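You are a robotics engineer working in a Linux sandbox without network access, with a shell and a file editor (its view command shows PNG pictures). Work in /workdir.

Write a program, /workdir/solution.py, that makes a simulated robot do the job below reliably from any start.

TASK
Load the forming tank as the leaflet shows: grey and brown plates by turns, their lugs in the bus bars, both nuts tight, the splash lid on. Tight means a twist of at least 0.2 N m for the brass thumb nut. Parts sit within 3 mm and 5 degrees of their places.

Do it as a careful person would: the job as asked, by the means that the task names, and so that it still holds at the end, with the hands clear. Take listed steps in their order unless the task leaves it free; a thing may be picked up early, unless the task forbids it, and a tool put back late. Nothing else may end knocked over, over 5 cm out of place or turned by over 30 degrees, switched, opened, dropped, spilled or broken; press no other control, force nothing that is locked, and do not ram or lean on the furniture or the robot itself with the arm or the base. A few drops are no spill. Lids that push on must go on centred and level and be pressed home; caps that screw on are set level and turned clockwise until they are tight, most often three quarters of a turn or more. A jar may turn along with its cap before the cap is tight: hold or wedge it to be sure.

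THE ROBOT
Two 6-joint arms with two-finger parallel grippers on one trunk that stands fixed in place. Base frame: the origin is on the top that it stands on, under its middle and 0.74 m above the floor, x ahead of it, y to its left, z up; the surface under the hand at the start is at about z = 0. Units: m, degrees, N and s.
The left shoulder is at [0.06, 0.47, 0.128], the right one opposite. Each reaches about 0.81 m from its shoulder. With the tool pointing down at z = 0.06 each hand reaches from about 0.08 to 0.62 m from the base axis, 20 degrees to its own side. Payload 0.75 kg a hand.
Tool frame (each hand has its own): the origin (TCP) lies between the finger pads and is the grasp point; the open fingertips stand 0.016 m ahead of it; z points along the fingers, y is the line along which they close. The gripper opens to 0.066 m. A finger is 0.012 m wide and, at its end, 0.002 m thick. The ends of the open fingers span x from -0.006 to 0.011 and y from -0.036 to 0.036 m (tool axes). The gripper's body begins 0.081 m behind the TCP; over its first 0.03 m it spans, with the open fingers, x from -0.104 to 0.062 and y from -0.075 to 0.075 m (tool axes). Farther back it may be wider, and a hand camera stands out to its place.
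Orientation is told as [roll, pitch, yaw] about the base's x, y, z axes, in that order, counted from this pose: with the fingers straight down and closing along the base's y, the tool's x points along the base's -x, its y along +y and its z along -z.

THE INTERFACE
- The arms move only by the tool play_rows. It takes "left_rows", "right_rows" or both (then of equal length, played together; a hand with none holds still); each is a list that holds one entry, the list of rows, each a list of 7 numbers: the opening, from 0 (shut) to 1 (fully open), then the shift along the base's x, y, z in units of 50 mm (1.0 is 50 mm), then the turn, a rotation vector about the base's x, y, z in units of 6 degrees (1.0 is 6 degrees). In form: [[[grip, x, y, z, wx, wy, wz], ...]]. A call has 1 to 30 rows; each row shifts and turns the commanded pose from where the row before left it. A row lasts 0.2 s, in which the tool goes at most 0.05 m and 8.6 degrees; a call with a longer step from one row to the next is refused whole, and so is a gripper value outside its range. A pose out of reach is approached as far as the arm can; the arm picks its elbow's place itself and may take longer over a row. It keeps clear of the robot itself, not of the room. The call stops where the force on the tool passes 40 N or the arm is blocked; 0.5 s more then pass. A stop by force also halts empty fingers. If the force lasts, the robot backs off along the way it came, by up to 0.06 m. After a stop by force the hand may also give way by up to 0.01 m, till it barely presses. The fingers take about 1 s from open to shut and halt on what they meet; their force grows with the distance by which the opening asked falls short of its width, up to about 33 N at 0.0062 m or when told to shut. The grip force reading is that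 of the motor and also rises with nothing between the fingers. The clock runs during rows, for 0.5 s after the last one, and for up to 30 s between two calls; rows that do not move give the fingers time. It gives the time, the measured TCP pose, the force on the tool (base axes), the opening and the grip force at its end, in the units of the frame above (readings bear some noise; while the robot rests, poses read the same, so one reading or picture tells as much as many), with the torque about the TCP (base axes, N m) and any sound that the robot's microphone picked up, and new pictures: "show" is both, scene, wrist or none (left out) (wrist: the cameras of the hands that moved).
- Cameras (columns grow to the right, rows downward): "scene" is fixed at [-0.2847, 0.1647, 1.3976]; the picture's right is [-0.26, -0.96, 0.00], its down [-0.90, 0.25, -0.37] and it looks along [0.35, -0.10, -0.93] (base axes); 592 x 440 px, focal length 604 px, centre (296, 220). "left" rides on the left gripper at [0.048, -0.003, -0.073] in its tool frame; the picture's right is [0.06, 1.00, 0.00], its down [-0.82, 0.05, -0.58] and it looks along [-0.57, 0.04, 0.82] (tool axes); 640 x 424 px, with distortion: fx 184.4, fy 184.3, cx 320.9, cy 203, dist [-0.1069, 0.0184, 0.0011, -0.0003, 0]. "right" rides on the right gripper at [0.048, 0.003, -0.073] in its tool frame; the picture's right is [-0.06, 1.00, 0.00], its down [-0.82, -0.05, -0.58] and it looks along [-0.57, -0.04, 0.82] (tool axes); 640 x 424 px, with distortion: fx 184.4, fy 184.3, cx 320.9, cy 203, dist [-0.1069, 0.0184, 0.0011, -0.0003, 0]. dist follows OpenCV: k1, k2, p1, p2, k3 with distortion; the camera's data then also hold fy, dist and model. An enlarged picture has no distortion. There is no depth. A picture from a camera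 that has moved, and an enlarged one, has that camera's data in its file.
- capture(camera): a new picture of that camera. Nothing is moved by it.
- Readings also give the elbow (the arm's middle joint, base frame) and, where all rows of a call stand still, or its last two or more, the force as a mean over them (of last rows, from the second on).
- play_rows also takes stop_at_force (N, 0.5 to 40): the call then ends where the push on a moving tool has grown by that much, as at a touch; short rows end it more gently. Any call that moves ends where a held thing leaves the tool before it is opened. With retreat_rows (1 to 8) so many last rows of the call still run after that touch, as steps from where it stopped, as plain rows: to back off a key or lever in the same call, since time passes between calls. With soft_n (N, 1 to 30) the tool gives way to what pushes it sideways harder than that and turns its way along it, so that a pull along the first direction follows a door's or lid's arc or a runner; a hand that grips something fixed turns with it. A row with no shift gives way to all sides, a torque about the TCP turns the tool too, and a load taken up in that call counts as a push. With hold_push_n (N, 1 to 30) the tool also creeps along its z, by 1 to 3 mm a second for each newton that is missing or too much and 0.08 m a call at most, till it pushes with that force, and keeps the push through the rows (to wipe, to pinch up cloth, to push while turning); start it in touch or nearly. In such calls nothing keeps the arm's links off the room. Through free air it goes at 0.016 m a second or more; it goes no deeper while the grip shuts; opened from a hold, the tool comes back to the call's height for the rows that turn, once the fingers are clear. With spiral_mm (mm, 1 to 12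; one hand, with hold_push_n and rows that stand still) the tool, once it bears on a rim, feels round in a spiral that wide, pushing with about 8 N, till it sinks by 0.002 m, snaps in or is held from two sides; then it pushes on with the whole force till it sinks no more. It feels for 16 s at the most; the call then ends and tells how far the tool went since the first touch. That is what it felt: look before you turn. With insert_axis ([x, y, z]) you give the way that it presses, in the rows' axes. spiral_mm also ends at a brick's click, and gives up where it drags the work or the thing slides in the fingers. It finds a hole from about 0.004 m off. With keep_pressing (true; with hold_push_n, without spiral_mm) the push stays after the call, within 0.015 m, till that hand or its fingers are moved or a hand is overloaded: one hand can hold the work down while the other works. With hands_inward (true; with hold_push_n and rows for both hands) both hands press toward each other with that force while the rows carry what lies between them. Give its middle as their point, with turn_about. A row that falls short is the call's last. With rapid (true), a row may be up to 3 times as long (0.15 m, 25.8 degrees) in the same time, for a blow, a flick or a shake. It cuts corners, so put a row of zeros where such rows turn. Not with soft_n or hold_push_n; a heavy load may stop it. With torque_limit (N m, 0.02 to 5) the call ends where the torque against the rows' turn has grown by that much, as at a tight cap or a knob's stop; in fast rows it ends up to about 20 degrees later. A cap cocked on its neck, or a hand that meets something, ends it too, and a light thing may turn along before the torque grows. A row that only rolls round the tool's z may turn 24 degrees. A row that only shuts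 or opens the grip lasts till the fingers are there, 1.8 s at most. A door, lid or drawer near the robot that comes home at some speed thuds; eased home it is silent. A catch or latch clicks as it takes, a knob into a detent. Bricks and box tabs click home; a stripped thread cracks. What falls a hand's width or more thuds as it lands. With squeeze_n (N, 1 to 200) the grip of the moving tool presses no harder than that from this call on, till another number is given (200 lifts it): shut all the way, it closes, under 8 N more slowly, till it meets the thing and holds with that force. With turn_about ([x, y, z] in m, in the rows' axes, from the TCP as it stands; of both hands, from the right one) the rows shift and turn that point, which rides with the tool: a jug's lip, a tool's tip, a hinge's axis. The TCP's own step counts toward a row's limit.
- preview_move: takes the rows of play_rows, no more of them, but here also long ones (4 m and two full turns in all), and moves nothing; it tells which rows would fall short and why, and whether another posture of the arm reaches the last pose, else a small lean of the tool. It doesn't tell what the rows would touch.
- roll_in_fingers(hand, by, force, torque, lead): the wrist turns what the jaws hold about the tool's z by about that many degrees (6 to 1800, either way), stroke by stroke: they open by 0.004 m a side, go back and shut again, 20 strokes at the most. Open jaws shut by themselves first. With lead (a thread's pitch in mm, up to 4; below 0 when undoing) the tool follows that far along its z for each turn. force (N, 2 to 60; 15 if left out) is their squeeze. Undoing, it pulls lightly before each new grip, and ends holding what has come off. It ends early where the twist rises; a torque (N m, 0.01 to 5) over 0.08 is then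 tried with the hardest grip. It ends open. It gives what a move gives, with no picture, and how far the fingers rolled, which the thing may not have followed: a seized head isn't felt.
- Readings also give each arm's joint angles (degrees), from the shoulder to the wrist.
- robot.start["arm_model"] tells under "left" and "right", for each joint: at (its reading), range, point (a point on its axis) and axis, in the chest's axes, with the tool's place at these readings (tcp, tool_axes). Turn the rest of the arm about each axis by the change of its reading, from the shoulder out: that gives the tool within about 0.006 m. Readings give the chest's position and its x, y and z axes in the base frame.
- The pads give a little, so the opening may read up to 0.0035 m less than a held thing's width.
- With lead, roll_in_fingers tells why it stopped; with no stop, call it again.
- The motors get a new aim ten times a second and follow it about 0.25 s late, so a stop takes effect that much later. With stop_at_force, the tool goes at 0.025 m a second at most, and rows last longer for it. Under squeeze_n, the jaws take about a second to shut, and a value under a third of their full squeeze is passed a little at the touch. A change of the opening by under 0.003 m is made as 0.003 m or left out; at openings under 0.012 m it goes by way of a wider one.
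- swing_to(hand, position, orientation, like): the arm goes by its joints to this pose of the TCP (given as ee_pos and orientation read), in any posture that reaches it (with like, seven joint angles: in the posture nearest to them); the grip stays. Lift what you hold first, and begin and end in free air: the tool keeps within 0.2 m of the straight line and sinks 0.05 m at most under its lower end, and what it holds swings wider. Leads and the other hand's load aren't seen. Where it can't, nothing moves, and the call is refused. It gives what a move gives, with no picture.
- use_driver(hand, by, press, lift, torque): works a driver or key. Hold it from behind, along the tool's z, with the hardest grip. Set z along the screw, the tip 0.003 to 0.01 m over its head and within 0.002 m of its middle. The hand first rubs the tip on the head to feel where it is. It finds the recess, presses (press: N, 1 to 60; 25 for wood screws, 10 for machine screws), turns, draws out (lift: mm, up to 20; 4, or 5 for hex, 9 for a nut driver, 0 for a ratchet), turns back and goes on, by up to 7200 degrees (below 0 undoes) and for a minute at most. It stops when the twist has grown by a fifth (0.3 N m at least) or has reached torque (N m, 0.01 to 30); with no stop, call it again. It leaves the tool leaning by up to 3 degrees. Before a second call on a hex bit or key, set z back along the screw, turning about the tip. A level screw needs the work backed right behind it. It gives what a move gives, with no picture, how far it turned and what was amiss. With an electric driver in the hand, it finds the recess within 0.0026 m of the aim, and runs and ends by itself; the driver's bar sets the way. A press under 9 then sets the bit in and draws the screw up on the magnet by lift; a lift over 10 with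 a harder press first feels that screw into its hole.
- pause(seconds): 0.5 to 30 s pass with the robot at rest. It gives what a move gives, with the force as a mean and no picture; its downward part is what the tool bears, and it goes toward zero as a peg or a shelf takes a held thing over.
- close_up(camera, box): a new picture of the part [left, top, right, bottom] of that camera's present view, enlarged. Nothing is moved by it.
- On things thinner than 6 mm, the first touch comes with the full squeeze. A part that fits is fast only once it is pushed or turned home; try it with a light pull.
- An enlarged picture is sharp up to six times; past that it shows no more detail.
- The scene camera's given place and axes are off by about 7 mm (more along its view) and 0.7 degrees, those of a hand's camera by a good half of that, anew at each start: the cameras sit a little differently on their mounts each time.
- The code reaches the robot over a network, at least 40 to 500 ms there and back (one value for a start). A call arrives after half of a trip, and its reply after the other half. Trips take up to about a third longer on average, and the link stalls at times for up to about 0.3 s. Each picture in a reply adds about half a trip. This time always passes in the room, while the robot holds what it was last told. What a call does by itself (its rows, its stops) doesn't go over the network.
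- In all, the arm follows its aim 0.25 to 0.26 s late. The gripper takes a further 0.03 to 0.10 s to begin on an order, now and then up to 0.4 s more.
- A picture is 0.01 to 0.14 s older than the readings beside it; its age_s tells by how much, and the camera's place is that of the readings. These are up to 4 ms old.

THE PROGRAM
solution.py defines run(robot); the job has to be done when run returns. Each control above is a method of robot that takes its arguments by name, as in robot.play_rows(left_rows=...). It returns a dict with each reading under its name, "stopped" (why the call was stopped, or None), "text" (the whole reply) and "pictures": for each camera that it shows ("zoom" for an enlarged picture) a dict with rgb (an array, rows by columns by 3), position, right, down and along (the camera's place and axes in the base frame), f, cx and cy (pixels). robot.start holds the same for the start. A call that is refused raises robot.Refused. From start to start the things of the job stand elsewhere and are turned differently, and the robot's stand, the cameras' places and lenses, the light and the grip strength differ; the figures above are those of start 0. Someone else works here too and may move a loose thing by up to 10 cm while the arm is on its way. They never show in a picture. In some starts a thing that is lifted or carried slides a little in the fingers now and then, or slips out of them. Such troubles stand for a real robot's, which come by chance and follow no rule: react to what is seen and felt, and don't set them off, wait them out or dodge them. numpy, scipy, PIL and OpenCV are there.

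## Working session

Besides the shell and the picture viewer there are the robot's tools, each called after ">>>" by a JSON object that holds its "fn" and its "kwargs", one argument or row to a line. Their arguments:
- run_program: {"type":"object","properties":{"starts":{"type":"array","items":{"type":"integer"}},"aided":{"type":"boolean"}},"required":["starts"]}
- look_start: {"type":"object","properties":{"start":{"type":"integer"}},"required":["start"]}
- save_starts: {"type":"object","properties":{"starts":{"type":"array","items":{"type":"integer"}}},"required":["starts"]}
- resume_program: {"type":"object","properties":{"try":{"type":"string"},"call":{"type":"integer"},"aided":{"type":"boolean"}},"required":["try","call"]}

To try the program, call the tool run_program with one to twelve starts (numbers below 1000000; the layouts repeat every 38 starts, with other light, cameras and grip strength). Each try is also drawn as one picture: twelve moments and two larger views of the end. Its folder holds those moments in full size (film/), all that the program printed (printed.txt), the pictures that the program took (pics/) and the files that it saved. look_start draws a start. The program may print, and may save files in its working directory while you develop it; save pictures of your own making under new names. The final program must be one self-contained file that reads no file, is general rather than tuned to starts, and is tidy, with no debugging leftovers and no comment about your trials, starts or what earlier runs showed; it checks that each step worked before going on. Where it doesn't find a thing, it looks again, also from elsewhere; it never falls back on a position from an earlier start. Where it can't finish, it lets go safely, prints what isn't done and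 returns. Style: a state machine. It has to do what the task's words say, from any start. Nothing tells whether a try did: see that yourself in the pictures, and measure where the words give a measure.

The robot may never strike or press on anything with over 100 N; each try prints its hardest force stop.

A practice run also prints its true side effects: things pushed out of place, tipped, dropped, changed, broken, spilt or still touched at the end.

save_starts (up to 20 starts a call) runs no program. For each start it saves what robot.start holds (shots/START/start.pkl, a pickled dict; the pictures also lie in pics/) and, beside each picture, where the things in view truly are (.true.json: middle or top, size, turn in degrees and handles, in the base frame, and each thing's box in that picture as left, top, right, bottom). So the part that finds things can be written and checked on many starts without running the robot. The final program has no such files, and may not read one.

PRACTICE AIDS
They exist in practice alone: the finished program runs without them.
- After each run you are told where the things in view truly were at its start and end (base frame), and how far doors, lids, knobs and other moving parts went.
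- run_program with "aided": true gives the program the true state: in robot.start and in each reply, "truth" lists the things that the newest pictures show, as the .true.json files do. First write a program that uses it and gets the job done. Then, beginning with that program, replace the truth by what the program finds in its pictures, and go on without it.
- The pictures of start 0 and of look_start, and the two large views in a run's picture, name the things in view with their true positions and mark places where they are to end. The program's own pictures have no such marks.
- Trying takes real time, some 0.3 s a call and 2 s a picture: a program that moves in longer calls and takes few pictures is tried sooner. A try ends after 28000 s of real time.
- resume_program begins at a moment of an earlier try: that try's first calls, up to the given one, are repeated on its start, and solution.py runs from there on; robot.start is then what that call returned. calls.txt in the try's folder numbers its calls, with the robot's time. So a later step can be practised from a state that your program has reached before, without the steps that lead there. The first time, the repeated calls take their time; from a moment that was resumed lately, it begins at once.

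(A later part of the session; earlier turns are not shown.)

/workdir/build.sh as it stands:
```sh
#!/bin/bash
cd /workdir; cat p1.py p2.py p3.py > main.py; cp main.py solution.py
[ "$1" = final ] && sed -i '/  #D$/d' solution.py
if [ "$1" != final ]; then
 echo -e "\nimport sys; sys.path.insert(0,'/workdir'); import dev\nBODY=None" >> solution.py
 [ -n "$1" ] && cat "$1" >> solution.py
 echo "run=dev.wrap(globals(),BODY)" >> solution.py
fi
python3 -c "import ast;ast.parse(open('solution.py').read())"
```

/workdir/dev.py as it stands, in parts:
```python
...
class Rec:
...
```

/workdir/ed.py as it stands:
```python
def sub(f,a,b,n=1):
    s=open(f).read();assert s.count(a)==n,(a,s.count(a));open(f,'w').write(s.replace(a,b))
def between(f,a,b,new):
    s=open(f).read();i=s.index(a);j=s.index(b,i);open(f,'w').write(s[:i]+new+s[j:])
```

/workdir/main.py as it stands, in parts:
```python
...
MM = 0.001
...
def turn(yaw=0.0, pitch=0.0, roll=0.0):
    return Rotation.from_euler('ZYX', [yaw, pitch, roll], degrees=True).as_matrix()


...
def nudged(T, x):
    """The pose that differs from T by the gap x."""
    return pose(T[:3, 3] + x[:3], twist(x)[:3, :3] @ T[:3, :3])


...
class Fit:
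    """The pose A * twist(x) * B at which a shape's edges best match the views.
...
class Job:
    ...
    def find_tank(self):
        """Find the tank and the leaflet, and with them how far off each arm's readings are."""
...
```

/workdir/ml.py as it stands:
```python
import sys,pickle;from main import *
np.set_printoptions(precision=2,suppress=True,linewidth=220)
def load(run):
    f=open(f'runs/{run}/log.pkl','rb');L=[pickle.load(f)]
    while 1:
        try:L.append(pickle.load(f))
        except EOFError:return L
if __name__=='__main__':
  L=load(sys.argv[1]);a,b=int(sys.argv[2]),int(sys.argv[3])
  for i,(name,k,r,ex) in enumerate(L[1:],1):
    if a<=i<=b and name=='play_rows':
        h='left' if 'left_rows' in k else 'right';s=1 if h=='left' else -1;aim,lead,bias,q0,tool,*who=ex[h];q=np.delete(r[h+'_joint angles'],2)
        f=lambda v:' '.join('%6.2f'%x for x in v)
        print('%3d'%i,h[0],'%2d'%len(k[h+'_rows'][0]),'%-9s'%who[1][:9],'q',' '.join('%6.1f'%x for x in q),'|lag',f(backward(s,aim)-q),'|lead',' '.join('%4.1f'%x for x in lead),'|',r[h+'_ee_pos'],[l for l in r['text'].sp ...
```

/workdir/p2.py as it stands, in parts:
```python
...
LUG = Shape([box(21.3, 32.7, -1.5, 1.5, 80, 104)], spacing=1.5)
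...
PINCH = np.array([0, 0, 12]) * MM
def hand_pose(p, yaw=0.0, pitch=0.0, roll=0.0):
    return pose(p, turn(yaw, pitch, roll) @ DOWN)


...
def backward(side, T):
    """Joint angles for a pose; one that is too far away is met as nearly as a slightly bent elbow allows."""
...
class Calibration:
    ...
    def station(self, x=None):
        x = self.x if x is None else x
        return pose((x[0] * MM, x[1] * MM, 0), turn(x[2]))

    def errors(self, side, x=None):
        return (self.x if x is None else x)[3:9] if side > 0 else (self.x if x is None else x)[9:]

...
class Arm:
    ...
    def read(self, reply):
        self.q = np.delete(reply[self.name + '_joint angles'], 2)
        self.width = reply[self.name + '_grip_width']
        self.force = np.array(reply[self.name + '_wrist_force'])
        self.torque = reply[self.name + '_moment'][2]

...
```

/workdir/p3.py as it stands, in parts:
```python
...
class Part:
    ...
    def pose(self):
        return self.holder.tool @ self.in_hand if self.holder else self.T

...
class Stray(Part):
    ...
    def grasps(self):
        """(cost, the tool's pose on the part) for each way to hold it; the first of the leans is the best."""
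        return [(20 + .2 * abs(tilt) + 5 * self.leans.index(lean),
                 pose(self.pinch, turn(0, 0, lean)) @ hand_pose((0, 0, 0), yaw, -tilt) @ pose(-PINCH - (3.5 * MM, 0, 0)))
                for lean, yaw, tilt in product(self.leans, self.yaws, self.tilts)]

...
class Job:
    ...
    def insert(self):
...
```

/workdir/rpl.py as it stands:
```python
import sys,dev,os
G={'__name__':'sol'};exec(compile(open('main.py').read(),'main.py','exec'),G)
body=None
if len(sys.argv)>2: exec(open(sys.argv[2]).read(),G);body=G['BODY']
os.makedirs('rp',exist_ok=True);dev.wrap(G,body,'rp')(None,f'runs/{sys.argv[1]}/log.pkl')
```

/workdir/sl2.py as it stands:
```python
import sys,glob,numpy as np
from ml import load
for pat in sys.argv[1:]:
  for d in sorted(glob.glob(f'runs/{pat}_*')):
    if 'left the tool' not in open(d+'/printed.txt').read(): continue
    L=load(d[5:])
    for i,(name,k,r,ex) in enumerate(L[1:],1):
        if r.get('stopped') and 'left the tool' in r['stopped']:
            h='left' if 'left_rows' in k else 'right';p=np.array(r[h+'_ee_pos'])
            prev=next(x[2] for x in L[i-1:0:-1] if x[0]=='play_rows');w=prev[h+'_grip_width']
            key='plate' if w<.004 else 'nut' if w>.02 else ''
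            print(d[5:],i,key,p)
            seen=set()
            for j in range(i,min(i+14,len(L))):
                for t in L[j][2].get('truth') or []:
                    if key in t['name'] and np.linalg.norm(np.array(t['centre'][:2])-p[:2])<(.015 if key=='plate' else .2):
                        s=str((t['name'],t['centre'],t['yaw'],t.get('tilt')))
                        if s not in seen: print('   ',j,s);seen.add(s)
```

```bash
cd /workdir; ls runs | sed 's/_.*//' | uniq -c | tail -22 | tr '\n' ' '; timeout 550 python3 sl2.py 019 020 021 022 023 024 025 026 027 028 030 037 2>&1 | cut -c1-170 | tail -90; grep -c "left the tool" runs/02[0-9]_*/printed.txt runs/037*/printed.txt | grep -v ":0"
```

```text
      1 016      12 017      12 018       1 019       8 020       4 021      12 022      12 023       1 024       1 025       1 026      12 027       2 028       1 029       1 030       1 031       1 032       1 033       1 034       1 035       1 036      12 037     142 ('small positive plate', [0.306, -0.201, 0.058], 90.0, 3)
020_start30 48 plate [0.26 0.01 0.17]
    48 ('small negative plate', [0.26, 0.012, 0.06], -90.0, 0)
020_start30 162 plate [0.27 0.05 0.11]
    162 ('small negative plate', [0.26, 0.044, 0.06], -90.0, 0)
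020_start30 427 nut [ 0.17 -0.37  0.07]
    427 ('brass thumb nut', [0.167, -0.371, 0.008], -65.0, 0)
    432 ('brass thumb nut', [0.115, -0.382, 0.008], -64.0, 0)
    433 ('brass thumb nut', [0.071, -0.391, 0.008], -56.0, 3)
    434 ('brass thumb nut', [0.071, -0.391, 0.008], -56.0, 0)
020_start7 49 plate [0.32 0.36 0.13]
    49 ('small negative plate', [0.306, 0.356, 0.058], -90.0, 3)
020_start9 74 plate [0.31 0.36 0.13]
    74 ('small negative plate', [0.304, 0.358, 0.058], -90.0, 0)
022_start19 72 plate [0.31 0.23 0.13]
    72 ('small negative plate', [0.312, 0.22, 0.065], -90.0, 10)
    85 ('small negative plate', [0.312, 0.219, 0.065], -90.0, 11)
022_start19 157 plate [ 0.3  -0.27  0.13]
    157 ('small positive plate', [0.305, -0.273, 0.058], 90.0, 3)
    170 ('small positive plate', [0.304, -0.273, 0.058], 90.0, 2)
022_start34 47 plate [ 0.31 -0.04  0.16]
    47 ('small negative plate', [0.311, -0.038, 0.06], -90.0, 0)
022_start34 314 plate [ 0.3  -0.34  0.13]
    314 ('small positive plate', [0.306, -0.335, 0.058], -90.0, 3)
    327 ('small positive plate', [0.306, -0.336, 0.058], -90.0, 2)
022_start36 74 plate [0.26 0.36 0.13]
    74 ('small negative plate', [0.255, 0.36, 0.058], -90.0, 4)
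    87 ('small negative plate', [0.255, 0.359, 0.058], -90.0, 0)
022_start36 303  [0.19 0.15 0.17]
    303 ('small negative plate', [0.26, 0.03, 0.06], -90.0, 0)
    303 ('small negative plate', [0.26, 0.093, 0.06], -90.0, 0)
    303 ('small negative plate', [0.261, -0.034, 0.06], -90.0, 0)
    303 ('small negative plate', [0.261, 0.061, 0.06], -90.0, 0)
    303 ('small negative plate', [0.261, -0.003, 0.06], -90.0, 0)
    303 ('small positive plate', [0.259, 0.014, 0.06], 90.0, 0)
    303 ('small positive plate', [0.259, 0.046, 0.06], 90.0, 0)
    303 ('small positive plate', [0.26, -0.018, 0.06], 90.0, 0)
    303 ('small positive plate', [0.261, 0.077, 0.06], 90.0, 0)
    303 ('blue bus bar', [0.179, 0.236, 0.008], 83.0, 90)
    303 ('splash lid', [0.119, -0.017, 0.02], -108.0, 0)
    313 ('blue bus bar', [0.178, 0.238, 0.056], 82.0, 90)
    314 ('blue bus bar', [0.284, 0.03, 0.145], 90.0, 90)
    315 ('blue bus bar', [0.283, 0.03, 0.144], 90.0, 90)
023_start39 163 plate [ 0.31 -0.03  0.16]
    163 ('small negative plate', [0.31, -0.038, 0.06], -90.0, 0)
023_start39 224 plate [0.3  0.22 0.13]
    224 ('small negative plate', [0.304, 0.222, 0.058], 90.0, 3)
    236 ('small negative plate', [0.304, 0.223, 0.058], 90.0, 1)
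    237 ('small negative plate', [0.305, 0.224, 0.103], 90.0, 0)
023_start48 329  [ 0.24 -0.07  0.17]
    329 ('small negative plate', [0.211, 0.03, 0.06], -90.0, 0)
    329 ('small negative plate', [0.21, 0.094, 0.06], -90.0, 0)
    329 ('small negative plate', [0.211, -0.002, 0.06], -90.0, 0)
    329 ('small negative plate', [0.21, 0.062, 0.06], -90.0, 0)
    329 ('small negative plate', [0.211, -0.034, 0.06], -90.0, 0)
    329 ('small positive plate', [0.211, 0.014, 0.06], 90.0, 0)
    329 ('small positive plate', [0.21, 0.046, 0.06], 90.0, 0)
    329 ('small positive plate', [0.209, -0.018, 0.06], 90.0, 0)
    329 ('small positive plate', [0.211, 0.077, 0.06], 90.0, 0)
    329 ('red bus bar', [0.144, 0.06, 0.008], -90.0, 90)
    329 ('blue bus bar', [0.237, 0.031, 0.111], -90.0, 0)
    329 ('splash lid', [0.057, -0.007, 0.02], -106.0, 0)
    329 ('tank leaflet', [0.421, -0.047, 0.133], -104.0, 0)
023_start51 25 plate [ 0.28 -0.02  0.21]
023_start56 124 plate [0.25 0.32 0.13]
    124 ('small negative plate', [0.256, 0.322, 0.058], 90.0, 3)
    136 ('small negative plate', [0.257, 0.322, 0.058], 90.0, 3)
    137 ('small negative plate', [0.256, 0.323, 0.101], 90.0, 1)
023_start56 233 plate [ 0.26 -0.18  0.13]
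    233 ('small positive plate', [0.255, -0.171, 0.058], -90.0, 3)
    246 ('small positive plate', [0.255, -0.17, 0.058], -90.0, 1)
027_start44 55 plate [0.26 0.02 0.17]
    55 ('small negative plate', [0.26, 0.012, 0.06], -90.0, 0)
027_start47 200 plate [ 0.3  -0.27  0.13]
    200 ('small positive plate', [0.304, -0.273, 0.058], 90.0, 3)
027_start51 51 plate [0.25 0.22 0.13]
    51 ('small negative plate', [0.256, 0.222, 0.058], -90.0, 0)
    64 ('small negative plate', [0.256, 0.223, 0.058], -90.0, 1)
027_start51 555 nut [ 0.2  -0.32  0.08]
    555 ('brass thumb nut', [0.204, -0.323, 0.008], 150.0, 0)
027_start56 323  [0.05 0.28 0.17]
    323 ('blue bus bar', [0.032, 0.279, 0.008], -23.0, 90)
037_start127 316  [0.08 0.25 0.07]
    316 ('blue bus bar', [0.088, 0.251, 0.008], 113.0, 0)
037_start127 376  [ 0.06 -0.23  0.07]
    376 ('red bus bar', [0.072, -0.234, 0.008], -86.0, 0)
    376 ('brass thumb nut', [0.2, -0.328, 0.008], 180.0, 0)
    386 ('red bus bar', [0.087, -0.288, 0.008], -86.0, 0)
037_start130 32 plate [0.3  0.16 0.12]
    32 ('small negative plate', [0.304, 0.158, 0.058], 90.0, 2)
runs/020_start14/printed.txt:1
runs/020_start18/printed.txt:1
runs/020_start24/printed.txt:1
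runs/020_start30/printed.txt:3
runs/020_start7/printed.txt:1
runs/020_start9/printed.txt:1
runs/022_start19/printed.txt:2
runs/022_start34/printed.txt:2
runs/022_start36/printed.txt:2
runs/023_start39/printed.txt:2
runs/023_start48/printed.txt:1
runs/023_start51/printed.txt:1
runs/023_start56/printed.txt:2
runs/027_start44/printed.txt:1
runs/027_start47/printed.txt:1
runs/027_start51/printed.txt:2
runs/027_start56/printed.txt:1
runs/037_start127/printed.txt:2
runs/037_start130/printed.txt:1
```

```bash
cd /workdir; ./build.sh final; wc solution.py; awk 'length>120 {print FILENAME": "FNR": "$0}' p1.py p2.py p3.py | grep -v "#D$"; python3 -m pyflakes solution.py 2>&1 | head; grep -n "print" solution.py
```

```text
 1652 10220 79285 solution.py
p2.py: 169:     wrist = np.degrees([np.arctan2(M[1, 2], M[0, 2]), np.arccos(np.clip(M[2, 2], -1, 1)), np.arctan2(M[2, 1], -M[2, 0])])
p2.py: 248:         return backward(self.side, self.calibration.station() @ nudged(T, -self.fix)) - self.calibration.errors(self.side)
p3.py: 158:                  pose(self.pinch, turn(0, 0, lean)) @ hand_pose((0, 0, 0), yaw, -tilt) @ pose(-PINCH - (3.5 * MM, 0, 0)))
p3.py: 271:         """Note where the view shows loose parts of a colour nearby (whole ones only, or halves too), and return them."""
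p3.py: 351:             here, there = [Fit([view], LUG, T @ pose(R=turn(yaw)), (.4, .8, .4, .3, .2, .2), search=100) for yaw in (0, 180)]
python3.13: No module named pyflakes
1610:                print('Trouble:', trouble)
1614:        print('Not done: ' + ', '.join(left) if left else 'The tank is loaded.')
```

```bash
cd /workdir; cat > /tmp/e.py <<'EOF'
import sys; sys.path.insert(0,'/workdir')
from ed import *
sub('p2.py', """    wrist = np.degrees([np.arctan2(M[1, 2], M[0, 2]), np.arccos(np.clip(M[2, 2], -1, 1)), np.arctan2(M[2, 1], -M[2, 0])])
    return np.array([-side * waist, shoulder, elbow, -side * wrist[0], wrist[1], -side * wrist[2]])
""", """    forearm, roll = np.degrees([np.arctan2(M[1, 2], M[0, 2]), np.arctan2(M[2, 1], -M[2, 0])])
    wrist = np.degrees(np.arccos(np.clip(M[2, 2], -1, 1)))
    return np.array([-side * waist, shoulder, elbow, -side * forearm, wrist, -side * roll])
""", 1)
sub('p2.py', """        return backward(self.side, self.calibration.station() @ nudged(T, -self.fix)) - self.calibration.errors(self.side)
""", """        in_base = self.calibration.station() @ nudged(T, -self.fix)
        return backward(self.side, in_base) - self.calibration.errors(self.side)
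""", 1)
sub('p3.py', """        return [(20 + .2 * abs(tilt) + 5 * self.leans.index(lean),
                 pose(self.pinch, turn(0, 0, lean)) @ hand_pose((0, 0, 0), yaw, -tilt) @ pose(-PINCH - (3.5 * MM, 0, 0)))
""", """        from_pads = pose(-PINCH - (3.5 * MM, 0, 0))
        return [(20 + .2 * abs(tilt) + 5 * self.leans.index(lean),
                 pose(self.pinch, turn(0, 0, lean)) @ hand_pose((0, 0, 0), yaw, -tilt) @ from_pads)
""", 1)
sub('p3.py', '"""Note where the view shows loose parts of a colour nearby (whole ones only, or halves too), and return them."""',
 '"""Note and return the loose parts of a colour that the view shows nearby: whole ones, or halves too."""', 1)
sub('p3.py', """            here, there = [Fit([view], LUG, T @ pose(R=turn(yaw)), (.4, .8, .4, .3, .2, .2), search=100) for yaw in (0, 180)]
""", """            here, there = [Fit([view], LUG, T @ pose(R=turn(yaw)), (.4, .8, .4, .3, .2, .2), search=100)
                           for yaw in (0, 180)]
""", 1)
EOF
python3 /tmp/e.py; ./build.sh; python3 - <<'EOF'
import ast,re
src=open('/workdir/main.py').read()
src=''.join(l for l in src.splitlines(True) if not l.rstrip().endswith('  #D'))
t=ast.parse(src)
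names=set()
for n in ast.walk(t):
    if isinstance(n,(ast.FunctionDef,ast.ClassDef)): names.add(n.name)
    if isinstance(n,ast.Name) and isinstance(n.ctx,ast.Store): names.add(n.id)
    if isinstance(n,ast.Attribute) and isinstance(n.ctx,ast.Store): names.add(n.attr)
    if isinstance(n,ast.arg): names.add(n.arg)
print([n for n in sorted(names) if len(re.findall(r'\b'+n+r'\b',src))<2])
EOF
python3 rpl.py 037_start124 2>&1 | tail -3 | cut -c1-200
```

```text
['__add__']
replay diverged at 58: close_up vs play_rows
```

>>> {"fn": "run_program", "kwargs": {
  "starts": [152,155,159,160,161,163,164,166,169,171,173,176],
  "aided": true
}}

```text
start 152: the program did not end by itself; ended at 3 s after 4 calls; force stops 0; side effects: none; picture: runs/038_start152/film.png
truly, at the start (base frame, m): small negative plate middle [0.305, 0.356, 0.058], turned -90.0 degrees; small negative plate middle [0.305, 0.325, 0.058], turned 90.0 degrees; small negative plate middle [0.305, 0.288, 0.058], turned -90.0 degrees; small negative plate middle [0.305, 0.254, 0.058], turned 90.0 degrees; small negative plate middle [0.305, 0.223, 0.058], turned -90.0 degrees; small positive plate middle [0.305, -0.171, 0.058], turned -90.0 degrees; small positive plate middle [0.305, -0.202, 0.058], turned 90.0 degrees; small positive plate middle [0.305, -0.239, 0.058], turned -90.0 degrees; small positive plate middle [0.305, -0.273, 0.058], turned 90.0 degrees; red bus bar middle [0.141, -0.272, 0.008], turned 86.0 degrees; blue bus bar middle [0.059, 0.242, 0.008], turned 88.0 degrees; splash lid middle [0.175, 0.064, 0.02], turned -103.0 degrees; brass thumb nut middle [0.322, -0.344, 0.008], turned 21.0 degrees; brass thumb nut middle [0.381, -0.378, 0.008],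 turned 169.0 degrees; tank leaflet middle [0.504, 0.09, 0.133], turned -100.0 degrees
truly, at the end (base frame, m): small negative plate middle [0.305, 0.356, 0.058], turned -90.0 degrees; small negative plate middle [0.305, 0.325, 0.058], turned 90.0 degrees; small negative plate middle [0.305, 0.288, 0.058], turned -90.0 degrees; small negative plate middle [0.305, 0.254, 0.058], turned 90.0 degrees; small negative plate middle [0.305, 0.223, 0.058], turned -90.0 degrees; small positive plate middle [0.305, -0.171, 0.058], turned -90.0 degrees; small positive plate middle [0.305, -0.202, 0.058], turned 90.0 degrees; small positive plate middle [0.305, -0.239, 0.058], turned -90.0 degrees; small positive plate middle [0.305, -0.273, 0.058], turned 90.0 degrees; red bus bar middle [0.141, -0.272, 0.008], turned 86.0 degrees; blue bus bar middle [0.059, 0.242, 0.008], turned 88.0 degrees; splash lid middle [0.175, 0.064, 0.02], turned -103.0 degrees; brass thumb nut middle [0.322, -0.344, 0.008], turned 21.0 degrees; brass thumb nut middle [0.381, -0.378, 0.008], turned 169.0 degrees; tank leaflet middle [0.504, 0.09, 0.133], turned -100.0 degrees

start 155: the program did not end by itself; ended at 6 s after 4 calls; force stops 0; side effects: none; picture: runs/038_start155/film.png
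truly, at the start (base frame, m): small negative plate middle [0.305, 0.356, 0.058], turned -90.0 degrees; small negative plate middle [0.305, 0.325, 0.058], turned 90.0 degrees; small negative plate middle [0.305, 0.288, 0.058], turned -90.0 degrees; small negative plate middle [0.305, 0.254, 0.058], turned 90.0 degrees; small negative plate middle [0.305, 0.223, 0.058], turned -90.0 degrees; small positive plate middle [0.305, -0.171, 0.058], turned -90.0 degrees; small positive plate middle [0.305, -0.202, 0.058], turned 90.0 degrees; small positive plate middle [0.305, -0.239, 0.058], turned -90.0 degrees; small positive plate middle [0.305, -0.273, 0.058], turned 90.0 degrees; red bus bar middle [0.147, -0.204, 0.008], turned -84.0 degrees; blue bus bar middle [0.066, 0.246, 0.008], turned 45.0 degrees; splash lid middle [0.192, 0.096, 0.02], turned -92.0 degrees; brass thumb nut middle [0.297, -0.423, 0.008], turned 133.0 degrees; brass thumb nut middle [0.496, -0.247, 0.008], turned -158.0 degrees; tank leaflet middle [0.595, 0.048, 0.133], turned -98.0 degrees
truly, at the end (base frame, m): small negative plate middle [0.305, 0.356, 0.058], turned -90.0 degrees; small negative plate middle [0.305, 0.325, 0.058], turned 90.0 degrees; small negative plate middle [0.305, 0.288, 0.058], turned -90.0 degrees; small negative plate middle [0.305, 0.254, 0.058], turned 90.0 degrees; small negative plate middle [0.305, 0.223, 0.058], turned -90.0 degrees; small positive plate middle [0.305, -0.171, 0.058], turned -90.0 degrees; small positive plate middle [0.305, -0.202, 0.058], turned 90.0 degrees; small positive plate middle [0.305, -0.239, 0.058], turned -90.0 degrees; small positive plate middle [0.305, -0.273, 0.058], turned 90.0 degrees; red bus bar middle [0.147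, -0.204, 0.008], turned -84.0 degrees; blue bus bar middle [0.066, 0.246, 0.008], turned 45.0 degrees; splash lid middle [0.192, 0.096, 0.02], turned -92.0 degrees; brass thumb nut middle [0.297, -0.423, 0.008], turned 133.0 degrees; brass thumb nut middle [0.496, -0.247, 0.008], turned -158.0 degrees; tank leaflet middle [0.595, 0.048, 0.133], turned -98.0 degrees

start 159: the program ran to its end; ended at 1270 s after 680 calls; force stops 0; side effects: none; picture: runs/038_start159/film.png
truly, at the start (base frame, m): small negative plate middle [0.305, 0.356, 0.058], turned -90.0 degrees; small negative plate middle [0.305, 0.325, 0.058], turned 90.0 degrees; small negative plate middle [0.305, 0.288, 0.058], turned -90.0 degrees; small negative plate middle [0.305, 0.254, 0.058], turned 90.0 degrees; small negative plate middle [0.305, 0.223, 0.058], turned -90.0 degrees; small positive plate middle [0.305, -0.171, 0.058], turned -90.0 degrees; small positive plate middle [0.305, -0.202, 0.058], turned 90.0 degrees; small positive plate middle [0.305, -0.239, 0.058], turned -90.0 degrees; small positive plate middle [0.305, -0.273, 0.058], turned 90.0 degrees; red bus bar middle [0.124, -0.222, 0.008], turned 45.0 degrees; blue bus bar middle [0.062, 0.254, 0.008], turned 149.0 degrees; splash lid middle [0.162, 0.05, 0.02], turned -60.0 degrees; brass thumb nut middle [0.32, -0.346, 0.008], turned -143.0 degrees; brass thumb nut middle [0.304, -0.411, 0.008], turned -69.0 degrees; tank leaflet middle [0.558, -0.069, 0.133], turned -101.0 degrees
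truly, at the end (base frame, m): small negative plate middle [0.311, 0.029, 0.06], turned -90.0 degrees; small negative plate middle [0.31, 0.094, 0.06], turned -90.0 degrees; small negative plate middle [0.311, -0.003, 0.06], turned -90.0 degrees; small negative plate middle [0.31, 0.062, 0.06], turned -90.0 degrees; small negative plate middle [0.31, -0.034, 0.06], turned -90.0 degrees; small positive plate middle [0.311, 0.014, 0.06], turned 90.0 degrees; small positive plate middle [0.31, 0.045, 0.06], turned 90.0 degrees; small positive plate middle [0.31, -0.018, 0.06], turned 90.0 degrees; small positive plate middle [0.309, 0.078, 0.06], turned 90.0 degrees; red bus bar middle [0.283, 0.03, 0.111], turned 90.0 degrees; blue bus bar middle [0.338, 0.03, 0.111], turned 90.0 degrees; splash lid middle [0.31, 0.029, 0.112], turned -90.0 degrees; brass thumb nut middle [0.337, 0.121, 0.126], turned -116.0 degrees; brass thumb nut middle [0.283, -0.061, 0.126], turned -73.0 degrees; tank leaflet middle [0.558, -0.069, 0.133], turned -101.0 degrees
[319 607s] SLID 3.5 0.74 0.79 [-1.7 -0.2  1.1  0.6 -0.7  0.1]
[352 669s] SLID 3.5 0.86 0.91 [-6.2 -0.1  0.2  0.  -2.   0.1]
[680 1270s] The tank is loaded.
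real 1671 s, in calls 1397 s, cpu 174 s, calls 680, cal [316.05  32.03   0.03  -1.34  -0.48   0.54   2.07  -1.24   2.26  -1.93  -0.41   0.12   5.09  -1.32  -3.3 ]

start 160: the program ran to its end; ended at 943 s after 645 calls; force stops 0; side effects: none; picture: runs/038_start160/film.png
truly, at the start (base frame, m): small negative plate middle [0.305, 0.356, 0.058], turned -90.0 degrees; small negative plate middle [0.305, 0.325, 0.058], turned 90.0 degrees; small negative plate middle [0.305, 0.288, 0.058], turned -90.0 degrees; small negative plate middle [0.305, 0.254, 0.058], turned 90.0 degrees; small negative plate middle [0.305, 0.223, 0.058], turned -90.0 degrees; small positive plate middle [0.305, -0.171, 0.058], turned -90.0 degrees; small positive plate middle [0.305, -0.202, 0.058], turned 90.0 degrees; small positive plate middle [0.305, -0.239, 0.058], turned -90.0 degrees; small positive plate middle [0.305, -0.273, 0.058], turned 90.0 degrees; red bus bar middle [0.133, -0.201, 0.008], turned 113.0 degrees; blue bus bar middle [0.139, 0.298, 0.008], turned 41.0 degrees; splash lid middle [0.181, 0.029, 0.02], turned -114.0 degrees; brass thumb nut middle [0.222, -0.323, 0.008], turned -1.0 degrees; brass thumb nut middle [0.363, -0.338, 0.008], turned 140.0 degrees; tank leaflet middle [0.53, -0.029, 0.133], turned -101.0 degrees
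truly, at the end (base frame, m): small negative plate middle [0.311, 0.029, 0.06], turned -90.0 degrees; small negative plate middle [0.309, 0.094, 0.06], turned -90.0 degrees; small negative plate middle [0.309, -0.002, 0.06], turned -90.0 degrees; small negative plate middle [0.311, 0.062, 0.06], turned -90.0 degrees; small negative plate middle [0.31, -0.034, 0.06], turned -90.0 degrees; small positive plate middle [0.309, 0.014, 0.06], turned 90.0 degrees; small positive plate middle [0.311, 0.046, 0.06], turned 90.0 degrees; small positive plate middle [0.31, -0.018, 0.06], turned 90.0 degrees; small positive plate middle [0.31, 0.078, 0.06], turned 90.0 degrees; red bus bar middle [0.283, 0.03, 0.111], turned 90.0 degrees; blue bus bar middle [0.338, 0.029, 0.111], turned -90.0 degrees; splash lid middle [0.311, 0.028, 0.112], turned -90.0 degrees; brass thumb nut middle [0.283, -0.061, 0.126], turned -49.0 degrees; brass thumb nut middle [0.337, 0.121, 0.126], turned 153.0 degrees; tank leaflet middle [0.53, -0.029, 0.133], turned -101.0 degrees
[345 507s] SLID 3.5 0.72 0.76 [ 1.6 -0.1 -2.1 -0.1 -0.2 -0.2]
[645 943s] The tank is loaded.
real 1451 s, in calls 1145 s, cpu 179 s, calls 645, cal [308.9   27.59  -0.53   0.78  -0.12   0.03  -0.95  -0.97   4.98   0.31  -0.21   0.08  -1.44   0.67  -0.17]

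start 161: the program ran to its end; ended at 1114 s after 727 calls; force stops 0; side effects: none; picture: runs/038_start161/film.png
truly, at the start (base frame, m): small negative plate middle [0.305, 0.356, 0.058], turned -90.0 degrees; small negative plate middle [0.305, 0.325, 0.058], turned 90.0 degrees; small negative plate middle [0.305, 0.288, 0.058], turned -90.0 degrees; small negative plate middle [0.305, 0.254, 0.058], turned 90.0 degrees; small negative plate middle [0.305, 0.223, 0.058], turned -90.0 degrees; small positive plate middle [0.305, -0.171, 0.058], turned -90.0 degrees; small positive plate middle [0.305, -0.202, 0.058], turned 90.0 degrees; small positive plate middle [0.305, -0.239, 0.058], turned -90.0 degrees; small positive plate middle [0.305, -0.273, 0.058], turned 90.0 degrees; red bus bar middle [0.123, -0.169, 0.008], turned 122.0 degrees; blue bus bar middle [0.091, 0.221, 0.008], turned -122.0 degrees; splash lid middle [0.219, 0.119, 0.02], turned -94.0 degrees; brass thumb nut middle [0.289, -0.345, 0.008], turned 38.0 degrees; brass thumb nut middle [0.45, -0.361, 0.008], turned -103.0 degrees; tank leaflet middle [0.544, -0.032, 0.133], turned -85.0 degrees
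truly, at the end (base frame, m): small negative plate middle [0.311, 0.029, 0.06], turned -90.0 degrees; small negative plate middle [0.31, 0.094, 0.06], turned -90.0 degrees; small negative plate middle [0.311, -0.003, 0.06], turned -90.0 degrees; small negative plate middle [0.311, 0.061, 0.06], turned -90.0 degrees; small negative plate middle [0.311, -0.034, 0.06], turned -90.0 degrees; small positive plate middle [0.31, 0.014, 0.06], turned 90.0 degrees; small positive plate middle [0.309, 0.045, 0.06], turned 90.0 degrees; small positive plate middle [0.31, -0.018, 0.06], turned 90.0 degrees; small positive plate middle [0.311, 0.077, 0.06], turned 90.0 degrees; red bus bar middle [0.283, 0.03, 0.111], turned 89.0 degrees; blue bus bar middle [0.338, 0.03, 0.111], turned -90.0 degrees; splash lid middle [0.311, 0.028, 0.112], turned -90.0 degrees; brass thumb nut middle [0.283, -0.061, 0.126], turned 108.0 degrees; brass thumb nut middle [0.337, 0.121, 0.126], turned -74.0 degrees; tank leaflet middle [0.544, -0.032, 0.133], turned -85.0 degrees
[453 682s] SLID 10 0.53 0.59 [-0.6 -1.   4.2 -0.1  2.3 -0.3]
[727 1114s] The tank is loaded.
real 1629 s, in calls 1324 s, cpu 197 s, calls 727, cal [311.07  27.02  -0.47   0.29  -0.42   0.1    0.48  -1.25   1.67   0.13   0.43  -0.69  -1.78   1.6    3.59]

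start 163: the program ran to its end; ended at 1104 s after 680 calls; force stops 0; side effects: none; picture: runs/038_start163/film.png
truly, at the start (base frame, m): small negative plate middle [0.305, 0.356, 0.058], turned -90.0 degrees; small negative plate middle [0.305, 0.325, 0.058], turned 90.0 degrees; small negative plate middle [0.305, 0.288, 0.058], turned -90.0 degrees; small negative plate middle [0.305, 0.254, 0.058], turned 90.0 degrees; small negative plate middle [0.305, 0.223, 0.058], turned -90.0 degrees; small positive plate middle [0.305, -0.171, 0.058], turned -90.0 degrees; small positive plate middle [0.305, -0.202, 0.058], turned 90.0 degrees; small positive plate middle [0.305, -0.239, 0.058], turned -90.0 degrees; small positive plate middle [0.305, -0.273, 0.058], turned 90.0 degrees; red bus bar middle [0.135, -0.191, 0.008], turned -115.0 degrees; blue bus bar middle [0.178, 0.245, 0.008], turned -74.0 degrees; splash lid middle [0.194, 0.047, 0.02], turned -89.0 degrees; brass thumb nut middle [0.364, -0.406, 0.008], turned -22.0 degrees; brass thumb nut middle [0.369, -0.356, 0.008], turned -20.0 degrees; tank leaflet middle [0.616, 0.114, 0.133], turned -91.0 degrees
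truly, at the end (base frame, m): small negative plate middle [0.31, 0.03, 0.06], turned -90.0 degrees; small negative plate middle [0.31, 0.093, 0.06], turned -90.0 degrees; small negative plate middle [0.311, -0.003, 0.06], turned -90.0 degrees; small negative plate middle [0.311, 0.062, 0.06], turned -90.0 degrees; small negative plate middle [0.311, -0.034, 0.06], turned -90.0 degrees; small positive plate middle [0.31, 0.014, 0.06], turned 90.0 degrees; small positive plate middle [0.31, 0.046, 0.06], turned 90.0 degrees; small positive plate middle [0.31, -0.018, 0.06], turned 90.0 degrees; small positive plate middle [0.311, 0.078, 0.06], turned 90.0 degrees; red bus bar middle [0.283, 0.029, 0.111], turned -90.0 degrees; blue bus bar middle [0.337, 0.031, 0.111], turned -90.0 degrees; splash lid middle [0.31, 0.029, 0.112], turned -90.0 degrees; brass thumb nut middle [0.283, -0.061, 0.126], turned 51.0 degrees; brass thumb nut middle [0.337, 0.121, 0.126], turned -30.0 degrees; tank leaflet middle [0.616, 0.114, 0.133], turned -91.0 degrees
  STOPPED 53 play_rows stopped in row 5 (right hand): the held thing left the tool; the commanded pose is now the measured one
[53 123s] Trouble: the grey plate has slipped from the fingers
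[680 1104s] The tank is loaded.
real 1674 s, in calls 1329 s, cpu 219 s, calls 680, cal [310.57  28.2   -0.19  -0.55  -0.62   0.24   1.77  -0.61  -2.78  -0.5   -0.11  -0.35   0.35   1.17  -1.38]

start 164: the program did not end by itself; ended at 3 s after 4 calls; force stops 0; side effects: none; picture: runs/038_start164/film.png
truly, at the start (base frame, m): small negative plate middle [0.305, 0.356, 0.058], turned -90.0 degrees; small negative plate middle [0.305, 0.325, 0.058], turned 90.0 degrees; small negative plate middle [0.305, 0.288, 0.058], turned -90.0 degrees; small negative plate middle [0.305, 0.254, 0.058], turned 90.0 degrees; small negative plate middle [0.305, 0.223, 0.058], turned -90.0 degrees; small positive plate middle [0.305, -0.171, 0.058], turned -90.0 degrees; small positive plate middle [0.305, -0.202, 0.058], turned 90.0 degrees; small positive plate middle [0.305, -0.239, 0.058], turned -90.0 degrees; small positive plate middle [0.305, -0.273, 0.058], turned 90.0 degrees; red bus bar middle [0.14, -0.187, 0.008], turned -74.0 degrees; blue bus bar middle [0.02, 0.162, 0.008], turned -127.0 degrees; splash lid middle [0.187, 0.03, 0.02], turned -73.0 degrees; brass thumb nut middle [0.214, -0.318, 0.008], turned -142.0 degrees; brass thumb nut middle [0.342, -0.373, 0.008], turned 70.0 degrees; tank leaflet middle [0.587, 0.071, 0.133], turned -83.0 degrees
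truly, at the end (base frame, m): small negative plate middle [0.305, 0.356, 0.058], turned -90.0 degrees; small negative plate middle [0.305, 0.325, 0.058], turned 90.0 degrees; small negative plate middle [0.305, 0.288, 0.058], turned -90.0 degrees; small negative plate middle [0.305, 0.254, 0.058], turned 90.0 degrees; small negative plate middle [0.305, 0.223, 0.058], turned -90.0 degrees; small positive plate middle [0.305, -0.171, 0.058], turned -90.0 degrees; small positive plate middle [0.305, -0.202, 0.058], turned 90.0 degrees; small positive plate middle [0.305, -0.239, 0.058], turned -90.0 degrees; small positive plate middle [0.305, -0.273, 0.058], turned 90.0 degrees; red bus bar middle [0.14, -0.187, 0.008], turned -74.0 degrees; blue bus bar middle [0.02, 0.162, 0.008], turned -127.0 degrees; splash lid middle [0.187, 0.03, 0.02], turned -73.0 degrees; brass thumb nut middle [0.214, -0.318, 0.008], turned -142.0 degrees; brass thumb nut middle [0.342, -0.373, 0.008], turned 70.0 degrees; tank leaflet middle [0.587, 0.071, 0.133], turned -83.0 degrees

start 166: the program ran to its end; ended at 1094 s after 651 calls; force stops 0; side effects: none; picture: runs/038_start166/film.png
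truly, at the start (base frame, m): small negative plate middle [0.305, 0.356, 0.058], turned -90.0 degrees; small negative plate middle [0.305, 0.325, 0.058], turned 90.0 degrees; small negative plate middle [0.305, 0.288, 0.058], turned -90.0 degrees; small negative plate middle [0.305, 0.254, 0.058], turned 90.0 degrees; small negative plate middle [0.305, 0.223, 0.058], turned -90.0 degrees; small positive plate middle [0.305, -0.171, 0.058], turned -90.0 degrees; small positive plate middle [0.305, -0.202, 0.058], turned 90.0 degrees; small positive plate middle [0.305, -0.239, 0.058], turned -90.0 degrees; small positive plate middle [0.305, -0.273, 0.058], turned 90.0 degrees; red bus bar middle [0.109, -0.139, 0.008], turned 108.0 degrees; blue bus bar middle [0.18, 0.334, 0.008], turned 71.0 degrees; splash lid middle [0.197, 0.132, 0.02], turned -80.0 degrees; brass thumb nut middle [0.179, -0.371, 0.008], turned 31.0 degrees; brass thumb nut middle [0.316, -0.359, 0.008], turned -130.0 degrees; tank leaflet middle [0.539, 0.043, 0.133], turned -107.0 degrees
truly, at the end (base frame, m): small negative plate middle [0.311, 0.029, 0.06], turned -90.0 degrees; small negative plate middle [0.311, 0.094, 0.06], turned -90.0 degrees; small negative plate middle [0.309, -0.002, 0.06], turned -90.0 degrees; small negative plate middle [0.309, 0.062, 0.06], turned -90.0 degrees; small negative plate middle [0.31, -0.034, 0.06], turned -90.0 degrees; small positive plate middle [0.31, 0.013, 0.06], turned 90.0 degrees; small positive plate middle [0.309, 0.046, 0.06], turned 90.0 degrees; small positive plate middle [0.311, -0.018, 0.06], turned 90.0 degrees; small positive plate middle [0.31, 0.078, 0.06], turned 90.0 degrees; red bus bar middle [0.283, 0.03, 0.111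], turned 90.0 degrees; blue bus bar middle [0.337, 0.03, 0.111], turned -90.0 degrees; splash lid middle [0.311, 0.029, 0.112], turned -90.0 degrees; brass thumb nut middle [0.337, 0.121, 0.126], turned -118.0 degrees; brass thumb nut middle [0.283, -0.061, 0.126], turned -130.0 degrees; tank leaflet middle [0.539, 0.043, 0.133], turned -107.0 degrees
[381 648s] Trouble: the brass nut was missed by the fingers
[651 1094s] The tank is loaded.
real 1552 s, in calls 1248 s, cpu 180 s, calls 651, cal [315.7   30.59   0.57  -2.29  -0.48   0.29   4.53  -0.16   0.22   0.25   0.4   -0.38  -0.35  -2.13  -3.47]

start 169: the program ran to its end; ended at 1121 s after 670 calls; force stops 0; side effects: none; picture: runs/038_start169/film.png
truly, at the start (base frame, m): small negative plate middle [0.305, 0.357, 0.058], turned -90.0 degrees; small negative plate middle [0.305, 0.325, 0.058], turned 90.0 degrees; small negative plate middle [0.305, 0.289, 0.058], turned -90.0 degrees; small negative plate middle [0.305, 0.255, 0.058], turned 90.0 degrees; small negative plate middle [0.305, 0.223, 0.058], turned -90.0 degrees; small positive plate middle [0.305, -0.17, 0.058], turned -90.0 degrees; small positive plate middle [0.305, -0.202, 0.058], turned 90.0 degrees; small positive plate middle [0.305, -0.238, 0.058], turned -90.0 degrees; small positive plate middle [0.305, -0.272, 0.058], turned 90.0 degrees; red bus bar middle [0.092, -0.156, 0.008], turned -36.0 degrees; blue bus bar middle [0.127, 0.306, 0.008], turned -112.0 degrees; splash lid middle [0.178, 0.086, 0.02], turned -80.0 degrees; brass thumb nut middle [0.176, -0.333, 0.008], turned -109.0 degrees; brass thumb nut middle [0.35, -0.376, 0.008], turned -114.0 degrees; tank leaflet middle [0.512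, 0.017, 0.133], turned -92.0 degrees
truly, at the end (base frame, m): small negative plate middle [0.31, 0.03, 0.06], turned -90.0 degrees; small negative plate middle [0.31, 0.094, 0.06], turned -90.0 degrees; small negative plate middle [0.31, -0.002, 0.06], turned -90.0 degrees; small negative plate middle [0.311, 0.062, 0.06], turned -90.0 degrees; small negative plate middle [0.311, -0.034, 0.06], turned -90.0 degrees; small positive plate middle [0.309, 0.014, 0.06], turned 90.0 degrees; small positive plate middle [0.311, 0.046, 0.06], turned 90.0 degrees; small positive plate middle [0.309, -0.018, 0.06], turned 90.0 degrees; small positive plate middle [0.31, 0.078, 0.06], turned 90.0 degrees; red bus bar middle [0.283, 0.029, 0.111], turned -90.0 degrees; blue bus bar middle [0.337, 0.03, 0.111], turned 90.0 degrees; splash lid middle [0.31, 0.029, 0.112], turned -90.0 degrees; brass thumb nut middle [0.283, -0.061, 0.126], turned 101.0 degrees; brass thumb nut middle [0.337, 0.121, 0.126], turned -76.0 degrees; tank leaflet middle [0.512, 0.017, 0.133], turned -92.0 degrees
[670 1121s] The tank is loaded.
real 1612 s, in calls 1311 s, cpu 177 s, calls 670, cal [311.4   31.78   0.41  -0.5   -0.29  -0.12   0.22   0.79   5.3    0.45   0.78  -1.15  -0.48  -0.03   7.37]

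start 171: the program ran to its end; ended at 1116 s after 692 calls; force stops 0; side effects: none; picture: runs/038_start171/film.png
truly, at the start (base frame, m): small negative plate middle [0.305, 0.356, 0.058], turned -90.0 degrees; small negative plate middle [0.305, 0.325, 0.058], turned 90.0 degrees; small negative plate middle [0.305, 0.288, 0.058], turned -90.0 degrees; small negative plate middle [0.305, 0.254, 0.058], turned 90.0 degrees; small negative plate middle [0.305, 0.223, 0.058], turned -90.0 degrees; small positive plate middle [0.305, -0.171, 0.058], turned -90.0 degrees; small positive plate middle [0.305, -0.202, 0.058], turned 90.0 degrees; small positive plate middle [0.305, -0.239, 0.058], turned -90.0 degrees; small positive plate middle [0.305, -0.273, 0.058], turned 90.0 degrees; red bus bar middle [0.115, -0.257, 0.008], turned -102.0 degrees; blue bus bar middle [0.178, 0.299, 0.008], turned -72.0 degrees; splash lid middle [0.175, -0.038, 0.02], turned -87.0 degrees; brass thumb nut middle [0.347, -0.341, 0.008], turned -83.0 degrees; brass thumb nut middle [0.507, -0.254, 0.008], turned -39.0 degrees; tank leaflet middle [0.531, 0.077, 0.133], turned -78.0 degrees
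truly, at the end (base frame, m): small negative plate middle [0.31, 0.03, 0.06], turned -90.0 degrees; small negative plate middle [0.311, 0.094, 0.06], turned -90.0 degrees; small negative plate middle [0.311, -0.002, 0.06], turned -90.0 degrees; small negative plate middle [0.311, 0.061, 0.06], turned -90.0 degrees; small negative plate middle [0.309, -0.034, 0.06], turned -90.0 degrees; small positive plate middle [0.309, 0.014, 0.06], turned 90.0 degrees; small positive plate middle [0.311, 0.046, 0.06], turned 90.0 degrees; small positive plate middle [0.311, -0.018, 0.06], turned 90.0 degrees; small positive plate middle [0.311, 0.078, 0.06], turned 90.0 degrees; red bus bar middle [0.283, 0.03, 0.111], turned -90.0 degrees; blue bus bar middle [0.336, 0.03, 0.111], turned -90.0 degrees; splash lid middle [0.31, 0.028, 0.112], turned -90.0 degrees; brass thumb nut middle [0.283, -0.061, 0.126], turned -25.0 degrees; brass thumb nut middle [0.337, 0.121, 0.126], turned -27.0 degrees; tank leaflet middle [0.531, 0.077, 0.133], turned -78.0 degrees
  STOPPED 26 play_rows stopped in row 4 (left hand): the held thing left the tool; the commanded pose is now the measured one
[26 76s] Trouble: the grey plate has slipped from the fingers
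[692 1116s] The tank is loaded.
real 1675 s, in calls 1348 s, cpu 206 s, calls 692, cal [314.47  26.05  -0.77  -0.01   0.35  -0.81   1.33  -1.5   -1.49  -0.07   0.43  -1.06  -2.04   1.76  -4.72]

start 173: the program did not end by itself; ended at 5 s after 4 calls; force stops 0; side effects: none; picture: runs/038_start173/film.png
truly, at the start (base frame, m): small negative plate middle [0.305, 0.356, 0.058], turned -90.0 degrees; small negative plate middle [0.305, 0.325, 0.058], turned 90.0 degrees; small negative plate middle [0.305, 0.288, 0.058], turned -90.0 degrees; small negative plate middle [0.305, 0.254, 0.058], turned 90.0 degrees; small negative plate middle [0.305, 0.223, 0.058], turned -90.0 degrees; small positive plate middle [0.305, -0.171, 0.058], turned -90.0 degrees; small positive plate middle [0.305, -0.202, 0.058], turned 90.0 degrees; small positive plate middle [0.305, -0.239, 0.058], turned -90.0 degrees; small positive plate middle [0.305, -0.273, 0.058], turned 90.0 degrees; red bus bar middle [0.145, -0.103, 0.008], turned -86.0 degrees; blue bus bar middle [0.05, 0.228, 0.008], turned 67.0 degrees; splash lid middle [0.216, -0.034, 0.02], turned -83.0 degrees; brass thumb nut middle [0.219, -0.304, 0.008], turned -103.0 degrees; brass thumb nut middle [0.444, -0.431, 0.008], turned 39.0 degrees; tank leaflet middle [0.54, 0.08, 0.133], turned -94.0 degrees
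truly, at the end (base frame, m): small negative plate middle [0.305, 0.356, 0.058], turned -90.0 degrees; small negative plate middle [0.305, 0.325, 0.058], turned 90.0 degrees; small negative plate middle [0.305, 0.288, 0.058], turned -90.0 degrees; small negative plate middle [0.305, 0.254, 0.058], turned 90.0 degrees; small negative plate middle [0.305, 0.223, 0.058], turned -90.0 degrees; small positive plate middle [0.305, -0.171, 0.058], turned -90.0 degrees; small positive plate middle [0.305, -0.202, 0.058], turned 90.0 degrees; small positive plate middle [0.305, -0.239, 0.058], turned -90.0 degrees; small positive plate middle [0.305, -0.273, 0.058], turned 90.0 degrees; red bus bar middle [0.145, -0.103, 0.008], turned -86.0 degrees; blue bus bar middle [0.05, 0.228, 0.008], turned 67.0 degrees; splash lid middle [0.216, -0.034, 0.02], turned -83.0 degrees; brass thumb nut middle [0.219, -0.304, 0.008], turned -103.0 degrees; brass thumb nut middle [0.444, -0.431, 0.008], turned 39.0 degrees; tank leaflet middle [0.54, 0.08, 0.133], turned -94.0 degrees

start 176: the program ran to its end; ended at 1003 s after 693 calls; force stops 0; side effects: none; picture: runs/038_start176/film.png
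truly, at the start (base frame, m): small negative plate middle [0.305, 0.356, 0.058], turned -90.0 degrees; small negative plate middle [0.305, 0.325, 0.058], turned 90.0 degrees; small negative plate middle [0.305, 0.288, 0.058], turned -90.0 degrees; small negative plate middle [0.305, 0.254, 0.058], turned 90.0 degrees; small negative plate middle [0.305, 0.223, 0.058], turned -90.0 degrees; small positive plate middle [0.305, -0.171, 0.058], turned -90.0 degrees; small positive plate middle [0.305, -0.202, 0.058], turned 90.0 degrees; small positive plate middle [0.305, -0.239, 0.058], turned -90.0 degrees; small positive plate middle [0.305, -0.273, 0.058], turned 90.0 degrees; red bus bar middle [0.16, -0.186, 0.008], turned 128.0 degrees; blue bus bar middle [0.114, 0.281, 0.008], turned -97.0 degrees; splash lid middle [0.179, 0.066, 0.02], turned -108.0 degrees; brass thumb nut middle [0.144, -0.361, 0.008], turned -23.0 degrees; brass thumb nut middle [0.325, -0.353, 0.008], turned -79.0 degrees; tank leaflet middle [0.524, 0.011, 0.133], turned -89.0 degrees
truly, at the end (base frame, m): small negative plate middle [0.31, 0.03, 0.06], turned -90.0 degrees; small negative plate middle [0.31, 0.093, 0.06], turned -90.0 degrees; small negative plate middle [0.31, -0.002, 0.06], turned -90.0 degrees; small negative plate middle [0.309, 0.062, 0.06], turned -90.0 degrees; small negative plate middle [0.31, -0.034, 0.06], turned -90.0 degrees; small positive plate middle [0.311, 0.014, 0.06], turned 90.0 degrees; small positive plate middle [0.31, 0.046, 0.06], turned 90.0 degrees; small positive plate middle [0.311, -0.018, 0.06], turned 90.0 degrees; small positive plate middle [0.31, 0.078, 0.06], turned 90.0 degrees; red bus bar middle [0.283, 0.03, 0.111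], turned 90.0 degrees; blue bus bar middle [0.337, 0.03, 0.111], turned -90.0 degrees; splash lid middle [0.31, 0.028, 0.112], turned -90.0 degrees; brass thumb nut middle [0.337, 0.121, 0.126], turned 164.0 degrees; brass thumb nut middle [0.283, -0.061, 0.126], turned -100.0 degrees; tank leaflet middle [0.524, 0.011, 0.133], turned -89.0 degrees
[324 481s] SLID 3.5 0.54 0.6 [-1.4  0.1 -0.4  0.1  1.2 -0.4]
[414 597s] Trouble: the brass nut is gone from where it lay
[675 979s] SLID 3.5 0.64 0.72 [ 0.4 -0.2  0.8  0.1  2.9  0.1]
[693 1003s] The tank is loaded.
real 1637 s, in calls 1311 s, cpu 199 s, calls 693, cal [314.31  27.48  -0.67  -0.01  -0.12  -0.3    1.43  -1.55   0.03  -1.18  -0.7    0.11   2.17   0.12  -4.55]
```

```bash
cd /workdir; cat runs/038_start152/printed.txt | tail -5; cat runs/038_start152/calls.txt | cut -c1-200; cat runs/038_start152/fits.txt | cut -c1-150; free -m; cat /sys/fs/cgroup/memory.max /sys/fs/cgroup/memory.events /sys/fs/cgroup/memory.peak 2>&1; dmesg 2>/dev/null | tail -5; cat > /tmp/m.py <<'EOF'
import sys,resource,time; sys.path.insert(0,'/workdir')
import dev
G={};exec(open('/workdir/main.py').read(),G);G['print']=lambda *a,**k:None
R=dev.Rec(None,'/workdir/runs/038_start159/log.pkl');job=G['Job'](R)
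print(resource.getrusage(0).ru_maxrss/1e3);t=time.time()
job.find_tank();print(resource.getrusage(0).ru_maxrss/1e3,time.time()-t,job.calibration.x)
EOF
python3 /tmp/m.py; df -h /workdir | tail -1
```

```text
1 1.7 s play_rows
2 3.1 s play_rows
3 3.2 s capture
4 3.4 s capture
4 find_tank<run [3] [0.94] [99] x [ 5.75 -5.8  -3.13 -0.02  0.09  0.16] sig [3.5 3.5 3.5 0.3 0.3 0.3] left [0.17 0.18 0.56 0.24 0.27 0.22] 0.7s
               total        used        free      shared  buff/cache   available
Mem:            3984         421        2621          13        1209        3562
Swap:              0           0           0
cat: /sys/fs/cgroup/memory.max: No such file or directory
cat: /sys/fs/cgroup/memory.events: No such file or directory
cat: /sys/fs/cgroup/memory.peak: No such file or directory
94.908
1195.056 8.460764646530151 [314.48  36.46  -1.72  -1.74  -0.55   0.34   1.28  -0.7   -0.01  -0.85  -0.69   0.39   4.99  -1.55  -0.65]
/dev/vda        252G   25G   58G  30% /
```

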